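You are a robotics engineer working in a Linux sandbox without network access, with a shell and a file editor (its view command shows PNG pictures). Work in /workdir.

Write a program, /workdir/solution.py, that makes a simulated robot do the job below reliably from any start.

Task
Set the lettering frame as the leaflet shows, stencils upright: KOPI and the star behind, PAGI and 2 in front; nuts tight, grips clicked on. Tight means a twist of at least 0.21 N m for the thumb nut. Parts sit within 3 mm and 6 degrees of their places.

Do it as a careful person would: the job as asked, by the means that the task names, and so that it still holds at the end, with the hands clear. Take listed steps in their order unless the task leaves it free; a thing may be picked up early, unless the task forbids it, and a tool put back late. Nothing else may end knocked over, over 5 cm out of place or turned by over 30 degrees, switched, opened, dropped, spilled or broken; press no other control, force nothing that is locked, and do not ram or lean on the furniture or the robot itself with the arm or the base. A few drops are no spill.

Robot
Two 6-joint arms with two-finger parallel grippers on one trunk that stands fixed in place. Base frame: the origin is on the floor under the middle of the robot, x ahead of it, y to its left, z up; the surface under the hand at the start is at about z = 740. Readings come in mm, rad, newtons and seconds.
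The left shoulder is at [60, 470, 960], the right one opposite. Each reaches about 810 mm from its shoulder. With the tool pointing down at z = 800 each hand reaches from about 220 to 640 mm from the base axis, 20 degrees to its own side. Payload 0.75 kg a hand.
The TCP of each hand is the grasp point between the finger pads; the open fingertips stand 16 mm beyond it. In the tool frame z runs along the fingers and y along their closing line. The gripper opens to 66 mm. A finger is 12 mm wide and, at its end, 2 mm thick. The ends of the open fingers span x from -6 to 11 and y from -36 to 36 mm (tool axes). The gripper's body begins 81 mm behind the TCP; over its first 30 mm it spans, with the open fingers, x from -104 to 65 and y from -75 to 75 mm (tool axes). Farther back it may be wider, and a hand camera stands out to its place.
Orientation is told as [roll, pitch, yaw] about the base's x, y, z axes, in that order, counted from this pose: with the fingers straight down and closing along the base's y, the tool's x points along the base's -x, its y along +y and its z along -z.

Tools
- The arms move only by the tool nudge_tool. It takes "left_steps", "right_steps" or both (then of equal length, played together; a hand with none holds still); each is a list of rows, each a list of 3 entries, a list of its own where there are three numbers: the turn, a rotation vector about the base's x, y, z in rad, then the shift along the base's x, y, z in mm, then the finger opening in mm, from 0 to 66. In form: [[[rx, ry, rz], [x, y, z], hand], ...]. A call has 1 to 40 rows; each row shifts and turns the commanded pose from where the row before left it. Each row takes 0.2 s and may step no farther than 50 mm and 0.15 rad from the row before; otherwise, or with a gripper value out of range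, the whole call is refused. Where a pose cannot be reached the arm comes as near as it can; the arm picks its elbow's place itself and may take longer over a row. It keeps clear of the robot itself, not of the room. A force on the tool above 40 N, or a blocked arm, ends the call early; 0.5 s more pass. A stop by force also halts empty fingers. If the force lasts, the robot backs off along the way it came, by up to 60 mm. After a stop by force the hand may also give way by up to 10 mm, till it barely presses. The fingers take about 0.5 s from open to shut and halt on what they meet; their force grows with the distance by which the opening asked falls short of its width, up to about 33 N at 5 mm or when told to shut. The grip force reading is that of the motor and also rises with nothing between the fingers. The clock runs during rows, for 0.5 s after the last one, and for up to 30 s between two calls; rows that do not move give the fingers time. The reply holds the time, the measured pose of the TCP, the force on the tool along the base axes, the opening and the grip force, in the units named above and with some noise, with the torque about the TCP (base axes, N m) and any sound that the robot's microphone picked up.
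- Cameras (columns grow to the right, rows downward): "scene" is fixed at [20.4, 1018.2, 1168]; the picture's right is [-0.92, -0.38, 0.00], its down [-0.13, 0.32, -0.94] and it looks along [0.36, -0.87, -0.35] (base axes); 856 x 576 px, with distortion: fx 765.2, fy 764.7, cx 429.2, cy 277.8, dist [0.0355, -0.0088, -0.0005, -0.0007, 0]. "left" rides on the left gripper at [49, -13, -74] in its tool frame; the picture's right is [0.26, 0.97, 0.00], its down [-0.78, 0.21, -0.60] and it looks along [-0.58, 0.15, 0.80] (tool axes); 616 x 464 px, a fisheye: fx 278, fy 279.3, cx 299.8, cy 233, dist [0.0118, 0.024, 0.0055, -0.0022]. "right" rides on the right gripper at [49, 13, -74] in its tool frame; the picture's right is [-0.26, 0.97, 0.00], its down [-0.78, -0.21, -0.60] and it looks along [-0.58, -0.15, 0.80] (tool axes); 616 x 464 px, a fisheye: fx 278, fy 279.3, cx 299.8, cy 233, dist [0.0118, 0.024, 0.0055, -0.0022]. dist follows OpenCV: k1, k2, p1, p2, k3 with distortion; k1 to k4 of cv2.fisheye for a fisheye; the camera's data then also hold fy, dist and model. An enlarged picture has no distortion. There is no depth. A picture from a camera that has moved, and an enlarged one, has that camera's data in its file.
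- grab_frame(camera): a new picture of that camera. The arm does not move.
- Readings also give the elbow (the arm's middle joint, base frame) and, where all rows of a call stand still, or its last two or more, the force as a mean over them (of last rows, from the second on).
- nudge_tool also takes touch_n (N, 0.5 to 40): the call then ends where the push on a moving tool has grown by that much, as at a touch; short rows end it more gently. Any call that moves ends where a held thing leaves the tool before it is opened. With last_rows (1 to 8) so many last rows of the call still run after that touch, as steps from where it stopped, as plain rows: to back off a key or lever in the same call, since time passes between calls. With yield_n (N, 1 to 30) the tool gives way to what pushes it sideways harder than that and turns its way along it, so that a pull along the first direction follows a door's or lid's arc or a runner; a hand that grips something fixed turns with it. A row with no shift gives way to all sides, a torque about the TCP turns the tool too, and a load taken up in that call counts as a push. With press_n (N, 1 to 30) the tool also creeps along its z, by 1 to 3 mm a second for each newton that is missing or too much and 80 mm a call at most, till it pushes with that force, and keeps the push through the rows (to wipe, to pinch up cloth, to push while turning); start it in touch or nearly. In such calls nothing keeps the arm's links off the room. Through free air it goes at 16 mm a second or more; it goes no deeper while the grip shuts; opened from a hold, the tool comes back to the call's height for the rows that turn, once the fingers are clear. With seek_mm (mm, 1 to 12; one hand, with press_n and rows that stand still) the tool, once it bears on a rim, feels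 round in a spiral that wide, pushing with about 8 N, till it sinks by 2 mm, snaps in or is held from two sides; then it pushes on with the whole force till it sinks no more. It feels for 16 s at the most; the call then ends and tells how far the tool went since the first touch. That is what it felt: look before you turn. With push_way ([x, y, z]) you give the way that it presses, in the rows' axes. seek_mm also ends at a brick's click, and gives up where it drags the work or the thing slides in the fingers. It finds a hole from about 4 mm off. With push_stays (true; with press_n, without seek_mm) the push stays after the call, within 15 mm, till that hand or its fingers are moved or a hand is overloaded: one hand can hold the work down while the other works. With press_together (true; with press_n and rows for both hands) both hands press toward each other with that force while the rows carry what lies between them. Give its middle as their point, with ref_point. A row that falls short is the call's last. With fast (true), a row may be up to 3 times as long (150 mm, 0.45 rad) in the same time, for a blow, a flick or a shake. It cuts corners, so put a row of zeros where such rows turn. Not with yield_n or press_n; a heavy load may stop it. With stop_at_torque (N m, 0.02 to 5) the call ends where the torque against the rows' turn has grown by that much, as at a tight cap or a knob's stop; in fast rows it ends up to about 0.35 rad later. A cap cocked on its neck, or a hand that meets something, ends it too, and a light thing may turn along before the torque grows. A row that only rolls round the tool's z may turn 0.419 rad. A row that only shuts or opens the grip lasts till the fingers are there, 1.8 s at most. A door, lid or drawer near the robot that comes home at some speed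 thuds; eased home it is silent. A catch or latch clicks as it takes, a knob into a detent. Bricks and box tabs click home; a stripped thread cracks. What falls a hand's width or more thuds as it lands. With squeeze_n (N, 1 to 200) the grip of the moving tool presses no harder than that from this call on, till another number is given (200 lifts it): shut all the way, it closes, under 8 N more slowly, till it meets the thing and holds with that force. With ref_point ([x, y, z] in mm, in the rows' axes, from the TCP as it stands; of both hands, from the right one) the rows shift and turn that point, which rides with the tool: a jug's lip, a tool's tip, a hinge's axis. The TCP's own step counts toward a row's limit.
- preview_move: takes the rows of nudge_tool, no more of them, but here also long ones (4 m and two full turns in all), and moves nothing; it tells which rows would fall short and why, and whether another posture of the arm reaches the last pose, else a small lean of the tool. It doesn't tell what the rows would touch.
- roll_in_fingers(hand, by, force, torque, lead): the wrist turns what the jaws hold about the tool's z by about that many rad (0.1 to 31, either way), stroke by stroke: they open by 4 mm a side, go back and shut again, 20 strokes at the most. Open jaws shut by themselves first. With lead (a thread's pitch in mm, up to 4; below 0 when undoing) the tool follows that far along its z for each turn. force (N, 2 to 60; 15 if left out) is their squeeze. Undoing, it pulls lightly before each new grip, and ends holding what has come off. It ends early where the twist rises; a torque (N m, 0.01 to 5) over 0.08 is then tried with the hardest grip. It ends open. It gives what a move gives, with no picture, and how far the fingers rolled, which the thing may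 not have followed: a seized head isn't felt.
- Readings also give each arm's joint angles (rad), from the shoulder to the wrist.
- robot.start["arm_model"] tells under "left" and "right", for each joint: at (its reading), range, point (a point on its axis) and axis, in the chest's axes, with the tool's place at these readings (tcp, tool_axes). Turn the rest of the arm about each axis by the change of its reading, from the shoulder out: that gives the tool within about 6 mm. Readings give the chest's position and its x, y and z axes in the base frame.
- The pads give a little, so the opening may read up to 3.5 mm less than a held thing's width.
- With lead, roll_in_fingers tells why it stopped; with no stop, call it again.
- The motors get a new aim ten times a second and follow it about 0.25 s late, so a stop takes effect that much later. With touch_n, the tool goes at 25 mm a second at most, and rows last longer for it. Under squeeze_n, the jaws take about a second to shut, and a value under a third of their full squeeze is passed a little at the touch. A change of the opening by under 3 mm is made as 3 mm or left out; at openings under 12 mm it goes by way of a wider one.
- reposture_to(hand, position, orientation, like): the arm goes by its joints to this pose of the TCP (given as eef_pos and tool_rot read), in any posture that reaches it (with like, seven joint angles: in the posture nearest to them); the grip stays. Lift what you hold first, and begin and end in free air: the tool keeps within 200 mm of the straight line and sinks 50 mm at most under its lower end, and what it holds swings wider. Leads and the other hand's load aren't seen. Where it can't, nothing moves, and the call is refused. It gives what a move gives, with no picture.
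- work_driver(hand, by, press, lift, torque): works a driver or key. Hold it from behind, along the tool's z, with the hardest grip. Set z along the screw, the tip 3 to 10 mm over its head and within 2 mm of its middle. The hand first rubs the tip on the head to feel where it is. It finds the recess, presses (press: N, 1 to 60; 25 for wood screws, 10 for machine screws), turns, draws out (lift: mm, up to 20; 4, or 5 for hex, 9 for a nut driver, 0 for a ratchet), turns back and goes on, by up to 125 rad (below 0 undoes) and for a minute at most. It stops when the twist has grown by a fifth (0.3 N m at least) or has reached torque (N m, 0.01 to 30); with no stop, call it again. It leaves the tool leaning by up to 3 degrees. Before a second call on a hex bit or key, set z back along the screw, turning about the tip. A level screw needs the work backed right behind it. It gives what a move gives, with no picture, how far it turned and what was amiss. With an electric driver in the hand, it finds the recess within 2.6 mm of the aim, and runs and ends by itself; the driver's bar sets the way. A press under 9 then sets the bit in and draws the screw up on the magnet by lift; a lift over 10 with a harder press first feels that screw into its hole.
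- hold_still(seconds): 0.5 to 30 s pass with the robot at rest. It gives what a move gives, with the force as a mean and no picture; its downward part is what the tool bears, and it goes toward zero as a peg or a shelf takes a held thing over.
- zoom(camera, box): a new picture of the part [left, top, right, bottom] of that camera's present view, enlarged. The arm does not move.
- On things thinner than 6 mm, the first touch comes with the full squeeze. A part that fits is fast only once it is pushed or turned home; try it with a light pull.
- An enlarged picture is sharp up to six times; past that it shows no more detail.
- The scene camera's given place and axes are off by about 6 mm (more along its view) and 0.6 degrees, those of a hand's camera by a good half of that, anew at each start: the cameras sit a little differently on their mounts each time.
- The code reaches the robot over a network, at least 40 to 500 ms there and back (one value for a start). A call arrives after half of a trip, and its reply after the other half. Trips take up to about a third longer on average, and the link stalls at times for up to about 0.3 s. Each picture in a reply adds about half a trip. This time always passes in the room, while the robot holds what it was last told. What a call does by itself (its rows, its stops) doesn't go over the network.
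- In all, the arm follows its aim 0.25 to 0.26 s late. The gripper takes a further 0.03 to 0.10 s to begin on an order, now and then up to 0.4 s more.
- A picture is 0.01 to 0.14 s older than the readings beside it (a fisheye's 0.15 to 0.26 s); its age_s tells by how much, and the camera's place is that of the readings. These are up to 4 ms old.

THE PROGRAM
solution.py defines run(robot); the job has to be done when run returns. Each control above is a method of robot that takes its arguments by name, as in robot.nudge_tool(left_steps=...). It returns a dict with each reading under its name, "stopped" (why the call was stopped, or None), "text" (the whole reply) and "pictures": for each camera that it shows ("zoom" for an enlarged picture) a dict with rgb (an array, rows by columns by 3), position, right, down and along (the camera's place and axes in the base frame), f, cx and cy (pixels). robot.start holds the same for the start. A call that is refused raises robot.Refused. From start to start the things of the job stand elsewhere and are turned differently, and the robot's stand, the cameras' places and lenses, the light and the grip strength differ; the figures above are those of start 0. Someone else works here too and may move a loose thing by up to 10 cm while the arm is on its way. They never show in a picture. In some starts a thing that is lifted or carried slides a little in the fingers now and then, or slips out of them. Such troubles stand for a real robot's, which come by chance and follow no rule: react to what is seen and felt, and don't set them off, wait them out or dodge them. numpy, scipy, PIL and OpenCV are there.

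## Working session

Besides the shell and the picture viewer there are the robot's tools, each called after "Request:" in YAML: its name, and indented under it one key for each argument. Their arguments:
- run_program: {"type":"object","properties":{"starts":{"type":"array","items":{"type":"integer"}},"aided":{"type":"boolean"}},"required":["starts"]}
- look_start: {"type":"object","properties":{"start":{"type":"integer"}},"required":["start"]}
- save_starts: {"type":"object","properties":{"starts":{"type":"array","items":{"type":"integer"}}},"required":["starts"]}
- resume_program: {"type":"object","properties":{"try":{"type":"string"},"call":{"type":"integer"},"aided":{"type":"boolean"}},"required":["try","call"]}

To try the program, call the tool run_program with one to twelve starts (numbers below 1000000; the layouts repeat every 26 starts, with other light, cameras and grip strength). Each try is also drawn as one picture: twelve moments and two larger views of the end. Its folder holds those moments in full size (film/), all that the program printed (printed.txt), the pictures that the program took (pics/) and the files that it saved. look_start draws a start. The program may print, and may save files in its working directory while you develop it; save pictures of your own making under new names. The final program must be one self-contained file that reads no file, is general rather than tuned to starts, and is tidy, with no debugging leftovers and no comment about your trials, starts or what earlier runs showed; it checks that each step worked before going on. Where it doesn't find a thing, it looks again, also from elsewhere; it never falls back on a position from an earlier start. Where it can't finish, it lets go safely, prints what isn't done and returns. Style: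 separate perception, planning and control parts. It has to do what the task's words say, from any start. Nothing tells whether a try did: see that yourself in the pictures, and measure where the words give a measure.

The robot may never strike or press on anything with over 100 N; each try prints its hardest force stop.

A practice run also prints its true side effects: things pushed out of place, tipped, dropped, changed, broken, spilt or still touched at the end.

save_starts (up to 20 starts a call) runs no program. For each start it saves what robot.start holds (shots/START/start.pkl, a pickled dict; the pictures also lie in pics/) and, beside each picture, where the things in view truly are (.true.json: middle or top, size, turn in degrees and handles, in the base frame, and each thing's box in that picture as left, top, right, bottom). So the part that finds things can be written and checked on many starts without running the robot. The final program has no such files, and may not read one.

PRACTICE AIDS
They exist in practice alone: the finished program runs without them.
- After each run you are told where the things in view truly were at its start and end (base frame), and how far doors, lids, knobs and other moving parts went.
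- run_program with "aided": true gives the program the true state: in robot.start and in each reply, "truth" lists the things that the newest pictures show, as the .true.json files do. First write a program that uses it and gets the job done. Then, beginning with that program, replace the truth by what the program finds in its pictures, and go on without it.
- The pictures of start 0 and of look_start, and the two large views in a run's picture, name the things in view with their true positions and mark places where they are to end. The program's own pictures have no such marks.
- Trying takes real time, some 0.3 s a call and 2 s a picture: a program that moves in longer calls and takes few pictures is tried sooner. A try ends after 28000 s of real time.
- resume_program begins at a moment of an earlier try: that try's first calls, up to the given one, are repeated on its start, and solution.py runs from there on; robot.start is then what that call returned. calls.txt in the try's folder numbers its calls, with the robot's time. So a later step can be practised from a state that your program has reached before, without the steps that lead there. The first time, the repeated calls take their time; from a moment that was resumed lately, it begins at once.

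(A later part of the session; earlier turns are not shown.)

```bash
cd /workdir && cat src/i_work.py src/h_arm.py
```

```text
# =====================================================================================
# Control: looking
# =====================================================================================

ROWS = {ROW_X: "KOPI*", -ROW_X: "PAGI2"}
STOCK = {STENCIL: list("".join(ROWS.values()) + "R7"), PLATE: ["plate"], KNOB: ["grip"] * 2, NUT: ["nut"] * 4}
# What each hand looks at in a survey, in the bench's axes: the frame from so far and this way, then the bench.
FRAME_LOOKS = {"left": [((0, 0), 230, (0.5, -0.3, -1)), ((-30, 60), 170, (0.8, -0.8, -1))],
               "right": [((-40, -60), 250, (0.4, 0.5, -1)), ((-50, -120), 170, (0.8, 0.8, -1))]}
BENCH_LOOKS = {"left": [(-170, -20), (-170, 130), (-170, 290), (-10, 320)],
               "right": [(-170, -110), (-150, -270), (-150, -390), (-30, -330), (80, -270), (80, -390)]}
SURVEY_SHIFTS = ((0, 0), (45, 45), (30, -45))


class Observer:
    """The robot's two hands at the bench, moving about to keep the scene up to date."""

    def __init__(self, robot):
        self.link, start = Link(robot), robot.start
        chains = {side: Kinematics(start["arm_model"][side], np.array(start["chest position"])) for side in HANDS}
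        mounts = {side: inverse(self.link.pose(side)) @ View(start["pictures"][side]).told for side in HANDS}
        self.calibration, self.scene = Calibration(chains, mounts), Scene()
        self.sight = Sight(self.calibration, self.scene)
        self.arms = {side: Arm(self.link, self.calibration, side) for side in HANDS}
        self.last_seen = {}      # by name: where a part that is missing from the scene should be looked for
        self.origin = np.eye(4)  # where the frame stood at first, or where someone else has put it
        self.busy = self.arms["left"]

    def reach(self, arm):
        return Reach(self.calibration, arm.side)

    @property
    def reaches(self):
        return [self.reach(arm) for arm in self.arms.values()]

    def on_frame(self, place):
        return self.scene.frame.T @ place

    def put_frame(self, T):
        """The frame has been slid to about this pose."""
        self.calibration.put_frame(T, 3, 1.5 * DEG)
        self.scene.put_frame(self.calibration.frame)

    def miss(self, part, place):
        """How far a part is from a place on the frame, in the frame's axes."""
        return gap(inverse(self.scene.frame.T) @ part.T, place)

    def ground(self):
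        """A function that gives the height of what loose parts may lie on."""
        with self.scene.without(*self.scene.loose):
            heights = height_map(self.scene.bodies)
        heights = cv2.morphologyEx(heights, cv2.MORPH_OPEN, np.ones((3, 3)))
        top = BOARD_Z + (FRAME_TOP if not self.scene.fitted else PLATE_Z + 5)
        return lambda points: np.minimum(heights[map_cells(points)], top)

    def travel(self, arm, tool, opening=None, headroom=14):
        """Takes a hand, and what it holds, to a pose over everything on the way; the other hand makes room."""
        for other in self.arms.values():
            if other is not arm:
                self.park(other)
        self.busy = arm
        self.glide(arm, tool, opening, headroom)

    def glide(self, arm, tool, opening, headroom):
        points = np.vstack(hand_skin(max(arm.asked, arm.opening, opening or 0)))
        if arm.load:
            points = np.r_[points, apply(inverse(arm.grip), PART_SKINS[arm.load.shape])]
        if arm.follow(route(arm.chain, Room(self.scene), arm.tool, tool, points, headroom), opening):
            raise Trouble("the hand was stopped on its way")

    def park(self, arm):
        home = self.calibration.stance @ pose((300, arm.chain.shoulder[1] * 0.9, 960), tool_axes(0))
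        if norm(arm.tool[:3, 3] - home[:3, 3]) > 40:
            self.glide(arm, home, OPEN, 40)

    def picture(self, arm):
        """A new view from a hand's camera, placed against the bench."""
        view = self.sight.view(self.link.picture(arm.side), arm.side, arm.opening, arm.load, arm.grip)
        if not arm.load and arm.opening > 45:
            self.sight.fit_mount(view)
        if arm.side in self.sight.calibrated:
            self.sight.localise(view)
        else:
            self.sight.find_frame(view)
        logview(self,view) #DEV
        return view

    def close_up(self, arm, view, points):
        """An enlarged view of these points, from where a view was just taken."""
        return self.sight.enlarged(self.link.zoom(arm.side, view.project(points)), view)

    def look(self, arm, point, distance, direction=-Z, yaw=None, headroom=14):
        """A list with a view of a point; empty if this hand can't get one."""
        mount = self.calibration.mount(arm.side)
        tool = lookout(self.reach(arm), Room(self.scene), mount, point, distance, direction, yaw)
        if tool is None:
            return []
        self.travel(arm, tool, OPEN, headroom)
        return [self.picture(arm)]

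    def look_at(self, point, distance, slant=0.0, headroom=14):
        """The same from whichever hand is handy; the slant tips the view away from that hand's shoulder."""
        for arm in sorted(self.arms.values(), key=lambda arm: norm(arm.chain.shoulder - point) - 120 * (arm is self.busy)):
            views = self.look(arm, point, distance, slant * unit((point - arm.chain.shoulder) * (1, 1, 0)) - Z, None, headroom)
            if views:
                return views
        return []

    def inspect(self, place, distance=120):
        """Views of a place on the frame, which may have slid since it was last seen."""
        for shift, angle, farther in ((2, 0.7, 0), (8, 3, 60), (25, 8, 130)):
            self.calibration.loosen_frame(shift, angle * DEG)
            views = self.look_at(self.on_frame(place)[:3, 3], distance + farther, 0.9, 14 + shift)
            if views and views[0].placed:
                return views
        before = self.scene.frame.T
        for offset in (0 * Y, 80 * Y, -80 * Y):
            if any(map(self.sight.follow_frame, self.look_at(before[:3, 3] + offset, 330, 0.5, 60))):
                if not self.scene.clamped and norm(gap(self.scene.frame.T, before)[:3]) > 30:
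                    self.origin = self.scene.frame.T @ inverse(before) @ self.origin
                return self.look_at(self.on_frame(place)[:3, 3], distance, 0.9, 30)
        raise Trouble("the frame is not where it was")

    def find_frame(self):
        """Finds the frame in the first picture of the left hand, or else from elsewhere."""
        start = self.link.robot.start
        views = [self.sight.view(start["pictures"][side], side, start[side + "_opening"]) for side in HANDS]
        for view in views:
            self.sight.fit_mount(view)
        self.sight.find_frame(views[0])
        for x, y in ((500, 160), (460, 20), (540, 300), (580, 100)):
            if not self.sight.calibrated:
                self.look(self.arms["left"], np.array([x, y, BOARD_Z]), 300, (0.5, 0, -1), None, 100)
        if not self.sight.calibrated:
            raise Trouble("the frame was not found")
        self.origin = self.scene.bench.T
        self.scene.kept_free = [Body(STAND, self.calibration.stance), Body(SURROUNDS, self.scene.bench.T)]

    def survey(self, shift=(0, 0)):
        """Looks over the whole bench."""
        views = []
        for side, arm in self.arms.items():
            for place, distance, direction in FRAME_LOOKS[side]:
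                views += self.look(arm, apply(self.scene.frame.T, (*np.add(place, shift), 8)), distance, direction, None, 50)
            for place in BENCH_LOOKS[side]:
                views += self.look(arm, apply(self.scene.bench.T, (*np.add(place, shift), 8)), 200, -Z, 0, 50)
        self.scene.kept_free[0].T = self.calibration.stance
        views = [view for view in views if view.side in self.sight.calibrated]
        for view in views:
            self.sight.localise(view, learn=False)
        self.take_stock(views)

    def refit(self, part, views, firm=True, guesses=()):
        """Fits a part to new views, from its pose or from the guesses; True if they show it there.

        If firm, its height and tilt are trusted.
        """
        probes = [Body(part.shape, T) for T in guesses or [part.T]]
        tilt = 0.7 * DEG if firm and abs(part.T[2, 2]) > 0.995 else 5 * DEG
        information = spread((4, 4, 0.8 if firm else 2.5), (tilt, tilt, 5 * DEG))
        with self.scene.without(part):
            merits = [refit(probe, views, self.scene, information, starts=4) for probe in probes]
        part.merit=max(merits) #DEV
        if max(merits) > 0.5:
            part.T = probes[np.argmax(merits)].T
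        return max(merits) > 0.5

    def lose(self, part):
        self.last_seen[part.name] = part.at
        self.scene.fitted.pop(part, None)
        if part in self.scene.parts:
            self.scene.parts.remove(part)

    def missing(self, shape):
        names = list(STOCK[shape])
        for part in self.scene.parts + [arm.load for arm in self.arms.values() if arm.load]:
            if part.name in names:
                names.remove(part.name)
        return names

    def take_stock(self, views):
        """Drops the loose parts that the views show to be gone, and adds those that the scene lacks."""
        scene = self.scene
        for part in scene.loose:
            near = [view for view in nearest_views(views, part.at, scene, 3) if norm(view.at - part.at) < 280]
            if sum(len(Outline(view, part, scene.bodies)) for view in near) > 25 and not self.refit(part, near):
                say('  gone',part.name,part.at,round(part.merit,2)) #DEV
                self.lose(part)
        ground = self.ground()
        for shape in STOCK:
            names = self.missing(shape)
            if not names:
                continue
            found = (find_plate(views, scene, ground) if shape is PLATE
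                     else find_parts(shape, len(names), views, scene, ground))
            if shape is STENCIL and found:
                name_stencils(names, views, scene)
            for part in found:
                part.name = part.name or names[0]
            say('  found',[(p.name,p.at.round().astype(int).tolist(),int(tilt_of(p.T)/DEG)) for p in found],'of',names) #DEV

    def find(self, name):
        """The loose parts of this name; where one has been lost, the hands look for it first."""
        def known():
            return [part for part in self.scene.loose if part.name == name]

        def lost():
            return any(name in self.missing(shape) for shape in STOCK)

        if lost() and name in self.last_seen:
            views, centre = [], self.last_seen.pop(name) * (1, 1, 0) + Z * (BOARD_Z + 8)
            for offset in (0 * X, -70 * X + 50 * Y, -70 * X - 50 * Y, 60 * X - 60 * Y, 60 * X + 60 * Y):
                views += self.look_at(centre + offset, 190, 0, 30)
                if len(views) > 1:
                    self.take_stock(views)
                if not lost():
                    break
            if lost():
                self.survey()
        for shift in SURVEY_SHIFTS:
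            if not known():
                self.survey(shift)
        if not known():
            raise Trouble(f"no part '{name}' was found")
        return known()


# =====================================================================================
# Control: the arms
# =====================================================================================

OPEN = 66.0
JOINT_STIFFNESS = np.array([75, 265, 235, 58, 125, 9]) * 1e3      # N mm / rad
JOINT_JITTER = np.array([2, 3.5, 5.5, 2.4, 4.5, 3.2]) * 1e-3


class Trouble(Exception):
    """A step did not work."""


class OutOfReach(Trouble):
    """No hand gets to where a step needs it."""


class Link:
    """The calls to the robot, and its newest readings."""

    def __init__(self, robot):
        self.robot, self.readings, self.snaps = robot, robot.start, 0

    def call(self, name, **arguments):
        try:
            self.readings = getattr(self.robot, name)(**arguments)
        except self.robot.Refused as refusal:
            raise Trouble(f"the robot refused a call ({refusal})") from refusal
        sounds = [line for line in self.readings["text"].splitlines() if line.startswith("heard")]
        self.snaps += any("snap" in line or "click" in line for line in sounds)
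        if sounds: say('  ',sounds,'t',self.readings['time']) #DEV
        return self.readings

    def pose(self, side):
        angles = Rotation.from_euler("xyz", self.readings[side + "_tool_rot"])
        return pose(self.readings[side + "_eef_pos"], angles.as_matrix() @ TOOL_DOWN)

    def picture(self, side):
        return self.robot.grab_frame(camera=side)["pictures"][side]

    def zoom(self, side, pixels):
        """An enlarged picture of the square around these pixels."""
        low, high = pixels.min(0), pixels.max(0)
        half = np.clip((high - low).max() / 2, 50, 200)
        middle = np.clip((low + high) / 2, half, np.array([615, 463]) - half)
        corners = np.r_[middle - half, middle + half].astype(int).tolist()
        return self.robot.zoom(camera=side, box=corners)["pictures"]["zoom"]


class Lag:
    """Learns how far the tool's reading trails its aim.

    The parts are an offset between the aim and the robot's own command (6), each joint's friction against
    its last turn (6) and the sag under the weight of the arm and of the hand (7).
    """

    def __init__(self, chain, reading):
        self.chain, self.way = chain, np.zeros(6)
        self.state = np.r_[0, 0, -7, turn_vector(TOOL_DOWN.T @ reading[:3, :3]),
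                           np.array([2.2, 16.4, 6.5, 2.8, 3.9, 3, 3, 16, -22, 2, 0, 14, 2.7]) * 1e-3]
        self.covariance = np.diag(np.r_[3, 3, 4, np.array([10, 10, 5, 1, 4, 2, 1, 1.5, 1, 5, 5, 6, 3, 2, 4, 2]) * 1e-3] ** 2)

    def slopes(self, q):
        tool, jacobian = self.chain.forward(q)
        wrist = (carried_over(tool[:3, :3] @ self.chain.wrist_in_tool) @ jacobian)[2] / 500
        upper = np.eye(6)[1] * np.sin(q[1] + self.chain.shoulder_zero)
        joints = np.c_[np.diag(self.way), np.diag(wrist)[:, 1:3], upper, np.diag(jacobian[2] / 200 - 2.5 * wrist)[:, 1:5]]
        return np.c_[block_diag(np.eye(3), tool[:3, :3]), jacobian @ joints], jacobian

    def expect(self, q, step=0):
        """The lag at these joint angles, reached by this step."""
        self.way = np.clip(self.way + step / 0.004, -1, 1)
        return self.slopes(q)[0] @ self.state

    def forget(self, shift, angle):
        self.covariance[:6, :6] += np.linalg.inv(spread(shift, angle))

    def learn(self, q, lag):
        self.forget(0.15, 0.0005)
        slopes, jacobian = self.slopes(q)
        noise = jacobian * JOINT_JITTER ** 2 @ jacobian.T + np.linalg.inv(spread(0.2, 0.0005))
        surprise = lag - slopes @ self.state
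        if surprise @ np.linalg.solve(slopes @ self.covariance @ slopes.T + noise, surprise) > 45:
            say('  SURPRISE',surprise*[1,1,1,57,57,57]) #DEV
            self.forget(norm(surprise[:3]) + 0.1, norm(surprise[3:]) + 0.001)
        gain = self.covariance @ slopes.T @ np.linalg.inv(slopes @ self.covariance @ slopes.T + noise)
        self.state += gain @ surprise
        self.covariance -= gain @ slopes @ self.covariance


def paced(poses, shift, angle):
    """Poses along a path, evenly spaced and no farther apart than this, easing in and out."""
    steps = [gap(b, a) for a, b in zip(poses, poses[1:])]
    marks = np.r_[0, np.cumsum([max(norm(s[:3]) / shift, norm(s[3:]) / angle, 1e-6) for s in steps])]
    count = int(marks[-1]) + 1
    weights = np.r_[0.5, np.ones(count - 1), 0.5] if count > 2 else np.ones(count)
    spaced = []
    for mark in np.cumsum(weights) / weights.sum() * marks[-1]:
        k = min(np.searchsorted(marks, mark), len(steps)) - 1
        spaced.append(moved(poses[k], steps[k] * min((mark - marks[k]) / (marks[k + 1] - marks[k]), 1)))
    return spaced


class Arm:
    """Moves one hand to true poses; its joints are soft, so it aims past them by what it trails."""

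    def __init__(self, link, calibration, side):
        self.link, self.calibration, self.side = link, calibration, side
        self.chain, self.aim, self.asked = calibration.chains[side], link.pose(side), OPEN
        self.lag = Lag(self.chain, self.aim)
        self.load, self.grip, self.width = None, None, 0    # the part held, the tool's pose in its axes, its width
        self.source = None                                  # the tool's pose where it took that part

    @property
    def reading(self):
        return self.link.pose(self.side)

    @property
    def joints(self):
        return self.chain.solve(self.reading)

    @property
    def tool(self):
        return self.calibration.tool(self.side, self.reading)

    @property
    def opening(self):
        return self.link.readings[self.side + "_opening"]

    @property
    def force(self):
        return np.array(self.link.readings[self.side + "_contact_force"])

    @property
    def moment(self):
        return np.array(self.link.readings[self.side + "_moment"])

    def yielding(self, q, lever):
        """The tool's step for each newton that pushes it down at this lever from the TCP."""
        jacobian = self.chain.forward(q)[1]
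        return -jacobian @ ((carried_over(lever) @ jacobian)[2] / JOINT_STIFFNESS)

    def resting_twist(self):
        """The torque about the vertical once the arm has come to rest."""
        return np.mean([self.link.call("hold_still", seconds=0.5)[self.side + "_moment"][2] for _ in range(2)])

    def send(self, aims, openings, **options):
        """Plays the aims as rows; returns why the robot stopped early, or None."""
        rows = []
        for aim, opening in zip(aims, openings):
            step = gap(aim, self.aim)
            count = int(max(norm(step[:3]) / 49, norm(step[3:]) / 0.148)) + 1
            rows += [[(step[3:] / count).tolist(), (step[:3] / count).tolist(), float(opening)]] * count
            self.aim, self.asked = aim, opening
        for first in range(0, len(rows), 40):
            stopped = self.link.call("nudge_tool", **{self.side + "_steps": rows[first:first + 40]}, **options)["stopped"]
            ALOG.append(dict(side=self.side,aim=self.aim,reading=self.reading,way=self.lag.way.copy(),state=self.lag.state.copy(),force=self.force,moment=self.moment,opening=self.opening,stopped=stopped,t=self.link.readings['time'],n=len(rows),load=self.load is not None,learn=False)) #DEV
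            if stopped:
                say('  stopped:',stopped[:200]) #DEV
                self.lose_aim()
                return stopped
        return None

    def lose_aim(self):
        """After the robot has changed its command by itself."""
        self.aim = moved(self.reading, self.lag.expect(self.joints))
        self.lag.forget(8, 0.03)

    def aims(self, tools, push=0.0):
        """What to command so that the tool goes through these poses, its pads bearing down with this force."""
        aims, before = [], self.joints
        for tool in tools:
            reading = self.calibration.reading(self.side, tool)
            q = self.chain.solve(reading)
            aims.append(moved(reading, self.lag.expect(q, q - before) + push * self.yielding(q, tool[:3, :3] @ PAD)))
            before = q
        return aims

    def follow(self, tools, opening=None, speed=40, free=True, push=0.0, start=None, **options):
        """Goes through the poses; free tells that the hand will touch nothing."""
        path = [self.tool if start is None else start] + list(tools)
        aims = self.aims(paced(path, speed, min(speed / 250, 0.14)), push)
        stopped = self.send(aims, [self.asked if opening is None else opening] * len(aims), **options)
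        miss = gap(self.tool, tools[-1])
        if not stopped and (norm(miss[3:]) > 12 * DEG or free and norm(miss[:3]) > 25):
            say('  FELL SHORT',miss*[1,1,1,57,57,57]) #DEV
            self.lose_aim()
            return "fell short"
        if free and not stopped:
            self.lag.learn(self.joints, gap(self.aim, self.reading))
            ALOG[-1]['learn']=True;ALOG[-1]['err']=gap(self.tool,tools[-1]) #DEV
        return stopped

    def settle(self, tool, side=1.0, height=2.0, angle=1.0 * DEG, tries=8):
        """Goes to a pose close by and corrects itself till it is this near; returns why it was stopped, or None."""
        for attempt in range(tries):
            miss = gap(self.tool, tool)
            if max(norm(miss[:2]) / side, abs(miss[2]) / height, norm(miss[3:]) / angle) < 1 + 0.1 * attempt:
                break
            if attempt > 1 and norm(miss[:3]) > 7:
                self.lag.forget(8, 0.03)
                say('  BLOCKED',miss*[1,1,1,57,57,57]) #DEV
                return "blocked"
            stopped = self.follow([tool], speed=12)
            if stopped:
                return stopped
        return None

    def drag(self, tool):
        """Goes level to a pose against the friction of what the hand holds, aiming past it by what it falls short."""
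        start, end = self.tool, tool
        for _ in range(4):
            stopped = self.follow([end], speed=6, free=False, start=start)
            miss = gap(tool, self.tool) * (1, 1, 0, 0, 0, 1)
            say('  dragged',miss*[1,1,1,57,57,57],self.force,self.opening) #DEV
            start, end = end, moved(end, miss)
            if stopped or norm(miss[:2]) < 4 or norm(gap(end, tool)[:2]) > 45:
                break
        self.follow([self.tool], free=False)

    def press(self, point, force, floor):
        """Bears down at a point, step by step up to this force, till a snap is heard or the tool sinks to the floor."""
        start, snaps, offset = self.tool, self.link.snaps, np.zeros(6)
        give = self.yielding(self.joints, point - start[:3, 3])
        for push in np.arange(3, force, min(3 / abs(give[2]), 2)):
            stopped = self.send(self.aims([moved(start, give * push + offset)]), [self.asked])
            say('   press %.0f z%.1f'%(push,self.tool[2,3]-floor),gap(start,self.tool)[:2],self.force,self.opening) #DEV
            if stopped or self.link.snaps > snaps or self.tool[2, 3] < floor:
                break
            offset[:2] += gap(start, self.tool)[:2] / 2
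        self.follow([self.tool], free=False)

    def fingers(self, opening, **options):
        return self.send([self.aim], [opening], **options)
ALOG=[] #DEV
```

```bash
cd /workdir && cat src/d_calibration.py src/d_sight.py
```

```text
# =====================================================================================
# Perception: where the hands truly are
# =====================================================================================

HANDS = ("left", "right")
ARM_SPREAD = np.repeat([2 * DEG, 2 * DEG, 0.7 * DEG, 0.7 * DEG, 6, 0.3 * DEG, 5, 0.6 * DEG], 3)
STANCE, SLIDE, STATES = slice(48, 51), slice(51, 54), 54
VIEW_NOISE = np.linalg.inv(spread(0.3, 0.1 * DEG))
FRAME_NOISE = np.linalg.inv(spread(0.03, 0.01 * DEG))


def carried_over(lever):
    """Turns a step of one point of a rigid body into the step of the point at this lever."""
    return np.block([[np.eye(3), -np.cross(np.eye(3), lever)], [np.zeros((3, 3)), np.eye(3)]])


def both(rotation):
    """A rotation that acts on a step's shift and on its turn."""
    return np.kron(np.eye(2), rotation)


class Calibration:
    """Estimates the errors in the motors' readings from what the cameras see.

    The bench stays where it was first seen. Each arm has joint offsets (6), joint sag (6), a step of
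    its foot (6) and a step of its camera on the mount (6). Then come the robot's stance against the
    bench and the frame's slide on the board (x, y and yaw each).
    """

    def __init__(self, chains, mounts):
        self.chains, self.told_mounts, self.bench = chains, mounts, np.eye(4)
        self.slots = {hand: slice(24 * i, 24 * i + 24) for i, hand in enumerate(HANDS)}
        self.state = np.zeros(STATES)
        self.covariance = np.diag(np.r_[ARM_SPREAD, ARM_SPREAD, 40, 40, 10 * DEG, 0.1, 0.1, 0.03 * DEG] ** 2)
        self.prior, self.sightings = (self.state, self.covariance), []

    def level_step(self, slot):
        x, y, yaw = self.state[slot]
        return moved(swung(np.eye(4), self.bench[:3, 3], Z * yaw), (x, y, 0))

    @property
    def stance(self):
        return self.level_step(STANCE)

    @property
    def frame(self):
        return self.level_step(SLIDE) @ self.bench

    def foot(self, hand):
        x = self.state[self.slots[hand]]
        return self.stance @ moved(swung(np.eye(4), self.chains[hand].shoulder, x[15:18]), x[12:15])

    def mount(self, hand):
        return moved(self.told_mounts[hand], self.state[self.slots[hand]][18:])

    def joint_errors(self, hand, jacobian):
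        x = self.state[self.slots[hand]]
        return x[:6] - x[6:12] * jacobian[2] / 500

    def tool(self, hand, reading):
        """The true pose of a tool whose pose reads like this."""
        chain = self.chains[hand]
        q = chain.solve(reading)
        nominal, jacobian = chain.forward(q)
        return self.foot(hand) @ chain.forward(q + self.joint_errors(hand, jacobian))[0] @ inverse(nominal) @ reading

    def reading(self, hand, tool):
        """How the pose reads when the tool truly is here."""
        to_arm = inverse(self.foot(hand))
        reading = to_arm @ tool
        for _ in range(3):
            reading = moved(reading, gap(to_arm @ tool, to_arm @ self.tool(hand, reading)))
        return reading

    def expect_view(self, hand, reading):
        """The poses of a camera and of the frame, how they move with the state, and their noise."""
        chain, tool = self.chains[hand], self.tool(hand, reading)
        camera = tool @ self.mount(hand)
        q, foot, stance = chain.solve(reading), self.foot(hand), self.stance
        jacobian = chain.forward(q)[1]
        joints = (carried_over(camera[:3, 3] - tool[:3, 3]) @ both(foot[:3, :3])
                  @ chain.forward(q + self.joint_errors(hand, jacobian))[1])
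        slopes = np.zeros((12, STATES))
        slopes[:6, self.slots[hand]] = np.c_[
            joints, -joints * jacobian[2] / 500,
            carried_over(camera[:3, 3] - apply(foot, chain.shoulder)) @ both(stance[:3, :3]), both(tool[:3, :3])]
        slopes[:6, STANCE] = carried_over(camera[:3, 3] - apply(stance, self.bench[:3, 3]))[:, [0, 1, 5]]
        slopes[6:, SLIDE] = np.eye(6)[:, [0, 1, 5]]
        return [camera, self.frame], slopes, block_diag(VIEW_NOISE, FRAME_NOISE)

    def expect_mount(self, hand):
        """The same for a camera's pose on its hand."""
        return [self.mount(hand)], np.eye(STATES)[self.slots[hand]][18:], VIEW_NOISE

    def doubt(self, slopes, noise):
        return slopes @ self.covariance @ slopes.T + noise

    def learn(self, expect, poses, information, remaining):
        """Takes in the poses that a picture gave, fitted with this information and left with this covariance."""
        expected, _, noise = expect()
        firmness = np.linalg.inv(remaining) - information
        pull = information @ np.concatenate([gap(a, b) for a, b in zip(poses, expected)])
        softening = np.linalg.inv(np.eye(len(pull)) + firmness @ noise)
        self.sightings.append((expect, poses, softening @ firmness, softening @ pull))
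        for _ in range(2):
            H = np.linalg.inv(self.prior[1])
            g = H @ (self.prior[0] - self.state)
            for expect, poses, firmness, pull in self.sightings:
                expected, slopes, _ = expect()
                H += slopes.T @ firmness @ slopes
                g += slopes.T @ (pull + firmness @ np.concatenate([gap(a, b) for a, b in zip(poses, expected)]))
            self.covariance = np.linalg.inv(H)
            self.state = self.state + self.covariance @ g

    def put_frame(self, T, shift, angle):
        """The frame has been slid to about this pose, and may have taken the board along a little."""
        self.state, self.covariance = self.state.copy(), self.covariance.copy()
        self.covariance[STANCE, STANCE] += np.diag([2, 2, 0.3 * DEG]) ** 2
        self.state[SLIDE] = *(T - self.bench)[:2, 3], wrap(yaw_of(T) - yaw_of(self.bench))
        self.loosen_frame(shift, angle)

    def loosen_frame(self, shift=1.5, angle=0.4 * DEG):
        """The frame was touched and may have slid by about this much."""
        self.covariance = (self.covariance + self.covariance.T) / 2
        self.covariance[SLIDE, SLIDE] += np.diag([shift, shift, angle]) ** 2
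        self.prior, self.sightings = (self.state, self.covariance), []


# =====================================================================================
# Perception: the hands' cameras
# =====================================================================================

class Scene:
    """What is known of the things on the bench."""

    def __init__(self):
        self.frame, self.bench = Body(FRAME, np.eye(4), "frame"), Body(BENCH, np.eye(4), "bench")
        self.parts, self.kept_free = [], []
        self.fitted = {}      # the parts that are on the frame, with their poses in its axes

    def put_frame(self, T):
        self.frame.T = T
        for part, place in self.fitted.items():
            part.T = T @ place

    @property
    def loose(self):
        return [part for part in self.parts if part not in self.fitted]

    @property
    def clamped(self):
        return any(part.shape is PLATE for part in self.fitted)

    @property
    def fixtures(self):
        return [self.frame, self.bench]

    @property
    def bodies(self):
        return self.fixtures + self.parts

    @contextlib.contextmanager
    def without(self, *parts):
        before, self.parts = self.parts, [part for part in self.parts if part not in parts]
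        try:
            yield
        finally:
            self.parts = before + [part for part in self.parts if part not in before]


class Sight:
    """Turns the hands' pictures into views whose poses are known against the bench."""

    def __init__(self, calibration, scene):
        self.calibration, self.scene, self.calibrated = calibration, scene, set()

    def view(self, picture, hand, opening, load=None, grip=None):
        view = View(picture)
        view.side, view.opening, view.load, view.grip, view.placed = hand, opening, load, grip, False
        view.reading = view.told @ inverse(self.calibration.told_mounts[hand])
        self.predict(view)
        return view

    def predict(self, view):
        """Puts the view and the frame where the calibration expects them; returns the covariance of that."""
        (view.T, frame), slopes, noise = self.calibration.expect_view(view.side, view.reading)
        self.scene.put_frame(frame)
        view.mount = self.calibration.mount(view.side)
        tool = inverse(view.mount)
        view.carried = hand_bodies(tool, view.opening)
        if view.load:
            view.carried.append(Body(view.load.shape, tool @ inverse(view.grip)))
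        return self.calibration.doubt(slopes, noise)

    @staticmethod
    def enlarged(picture, view):
        """The view of an enlarged picture that was taken from the same place as this view."""
        close = View(picture)
        step = inverse(view.told) @ close.told
        close.T, close.mount = view.T @ step, view.mount @ step
        close.carried = [Body(body.shape, inverse(step) @ body.T) for body in view.carried]
        return close

    def find_frame(self, view):
        """Localises a view of a hand that is not yet calibrated; True if the frame was found."""
        for x, y, yaw in flat_guesses([view], FRAME, BOARD_Z + FRAME_TOP, (250, 800), (-400, 600),
                                      np.arange(-30, 31, 5) * DEG, 3):
            seen = flat_pose(x, y, BOARD_Z, yaw)
            if not self.calibrated:
                self.calibration.bench = self.scene.bench.T = seen
            if self.localise(view, self.calibration.frame @ inverse(seen)):
                self.calibrated.add(view.side)
                return True
        return False

    def follow_frame(self, view):
        """Looks for a frame that has slid far from where it was; True if the view shows it."""
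        before = self.calibration.frame
        shape, level = (PLATE, PLATE_Z + 5) if self.scene.clamped else (FRAME, FRAME_TOP)
        xs, ys = before[:2, 3, None] + (-330, 330)
        for x, y, yaw in flat_guesses([view], shape, BOARD_Z + level, xs, ys, np.arange(-45, 46, 5) * DEG, 3):
            self.calibration.put_frame(flat_pose(x, y, BOARD_Z, yaw), 5, 2 * DEG)
            if self.localise(view):
                return True
        self.calibration.put_frame(before, 5, 2 * DEG)
        self.predict(view)
        return False

    def localise(self, view, hint=np.eye(4), learn=True):
        """Fits a view to the frame and the bench and lets the calibration learn from it; True if it fits."""
        scene = self.scene
        doubt = self.predict(view)
        expected = [view.T, scene.frame.T]
        vague = np.sqrt((np.diag(doubt)[3:6] + (np.diag(doubt)[:3] + np.diag(doubt)[6:9]) / 250 ** 2).max())
        best, landmarks = None, scene.fixtures + [part for part in scene.fitted if part.shape is PLATE]
        for wide in (False, True) if vague < 0.5 * DEG else (True,):
            view.T = hint @ expected[0]
            scene.put_frame(expected[1])
            information = np.linalg.inv(doubt * (4 if wide and vague < 0.5 * DEG else 1))
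            if wide:
                angle = np.clip(2.5 * vague, 2 * DEG, 8 * DEG)
                aim_view(view, landmarks, scene.bodies, angle, np.linspace(-angle, angle, 5) / 2)
            outlines, remaining = fit([(view, body) for body in landmarks], [view, scene.frame], expected, information,
                                      scene.bodies, (8, 5, 5, 4, 2.5) if wide else (4, 2.5), list(scene.fitted))
            share, count = agreement(outlines)
            step = np.r_[gap(view.T, expected[0]), gap(scene.frame.T, expected[1])]
            least_share, least_count = (0.65, 150 if vague > 2 * DEG else 40 if share > 0.82 else 60) if wide else (0.55, 30)
            good = share > least_share and count > least_count and step @ information @ step < 60
            if not best and not wide or good and (not best or count > 1.15 * best[0]): view.share, view.step, view.count, view.chi, view.outlines, view.wide = share, step, count, step @ information @ step, outlines, wide #DEV
            if not hasattr(view,'share'): view.share, view.step, view.count, view.chi, view.outlines, view.wide = share, step, count, step @ information @ step, outlines, wide #DEV
            if good and (not best or count > 1.15 * best[0]):
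                best = count, [view.T, scene.frame.T], information, remaining
            if share > 0.8 or count < 60 * share:
                break
        view.placed = best is not None
        view.contrary = not view.placed and share < 0.35 and sum(map(len, outlines)) > 100
        if best and learn:
            self.calibration.learn(functools.partial(self.calibration.expect_view, view.side, view.reading), *best[1:])
        self.predict(view)
        if best:
            view.T = best[1][0]
        return view.placed

    def fit_mount(self, view):
        """Learns the camera's place on the hand from the outline of the empty fingers."""
        expect = functools.partial(self.calibration.expect_mount, view.side)
        probe, hand = copy.copy(view), hand_bodies(np.eye(4), view.opening)
        (probe.T,), slopes, noise = expect()
        probe.carried, doubt = [], self.calibration.doubt(slopes, noise)
        reaches = (22, 14, 8, 4, 2.5) if np.trace(doubt[:3, :3]) > 4 else (5, 3, 2.5)
        information = np.linalg.inv(doubt)
        outlines, remaining = fit([(probe, tip) for tip in hand[:2]], [probe], [probe.T], information, hand, reaches,
                                  behind=METAL)
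        view.mshare=[agreement([outline])[0] for outline in outlines] #DEV
        if min(agreement([outline])[0] for outline in outlines) > 0.76:
            self.calibration.learn(expect, [probe.T], information, remaining)

    def fit_grip(self, view, part, grip):
        """The tool's pose in the axes of the part that it holds, as the view shows it, and the fit's merit.

        A part that does not fit as it was taken may have swivelled between the pads.
        """
        probe, tool = copy.copy(view), view.T @ inverse(view.mount)
        probe.carried = view.carried[:-1]
        axes = both(tool[:3, :3])
        information = axes @ spread((2.5, 1, 2.5), np.array([1.5, 5, 1.5]) * DEG) @ axes.T
        reaches = (12, 8, 4, 2.5) if view.fisheye else (24, 12, 6, 3)
        fits = []
        for swivel in np.array([0, 12, -12, 24, -24, 36, -36]) * DEG:
            held = Body(part.shape, tool @ swung(inverse(grip), PAD, Y * swivel))
            merit = refit(held, [probe], self.scene, information, reaches, METAL, 2 if swivel else 4)
            fits.append((merit - 0.1 * bool(swivel), inverse(held.T) @ tool))
            if not swivel or fits[-1][0]>=max(f[0] for f in fits): view.held=held #DEV
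            if fits[0][0] > 0.5 or part.shape is PLATE:
                break
        if len(fits)>1: say('  swivels',np.array([f[0] for f in fits])*100) #DEV
        merit, seen = max(fits, key=lambda result: result[0])
        return (seen if merit > 0.42 else grip), merit

    @staticmethod
    def fit_post(view, rims, foot):
        """How far a stud or pin with these rims truly stands from this foot, or None if the view does not show it."""
        ways = np.array([heading(angle) for angle in np.arange(0, 360, 10) * DEG])
        points = np.vstack([foot + radius * ways + height * Z for radius, height in rims])
        shown = view.visible(points, [])
        points, across = points[shown], 0.2 * np.tile(ways, (len(rims), 1))[shown]
        shifts = level_grid((-7, 7), (-7, 7), 0, 0.2).reshape(-1, 1, 3)
        outer, inner = (view.sample(view.blurred(1.0), view.project(points + shifts + side * across)) for side in (1, -1))
        steps = np.linalg.norm(outer - inner, axis=-1)
        scores = (steps / (steps + 0.1)).mean(1)
        say('  post',round(scores.max(),2),shifts[scores.argmax(),0]) #DEV
        return shifts[scores.argmax(), 0] if scores.max() > 0.45 else None
```

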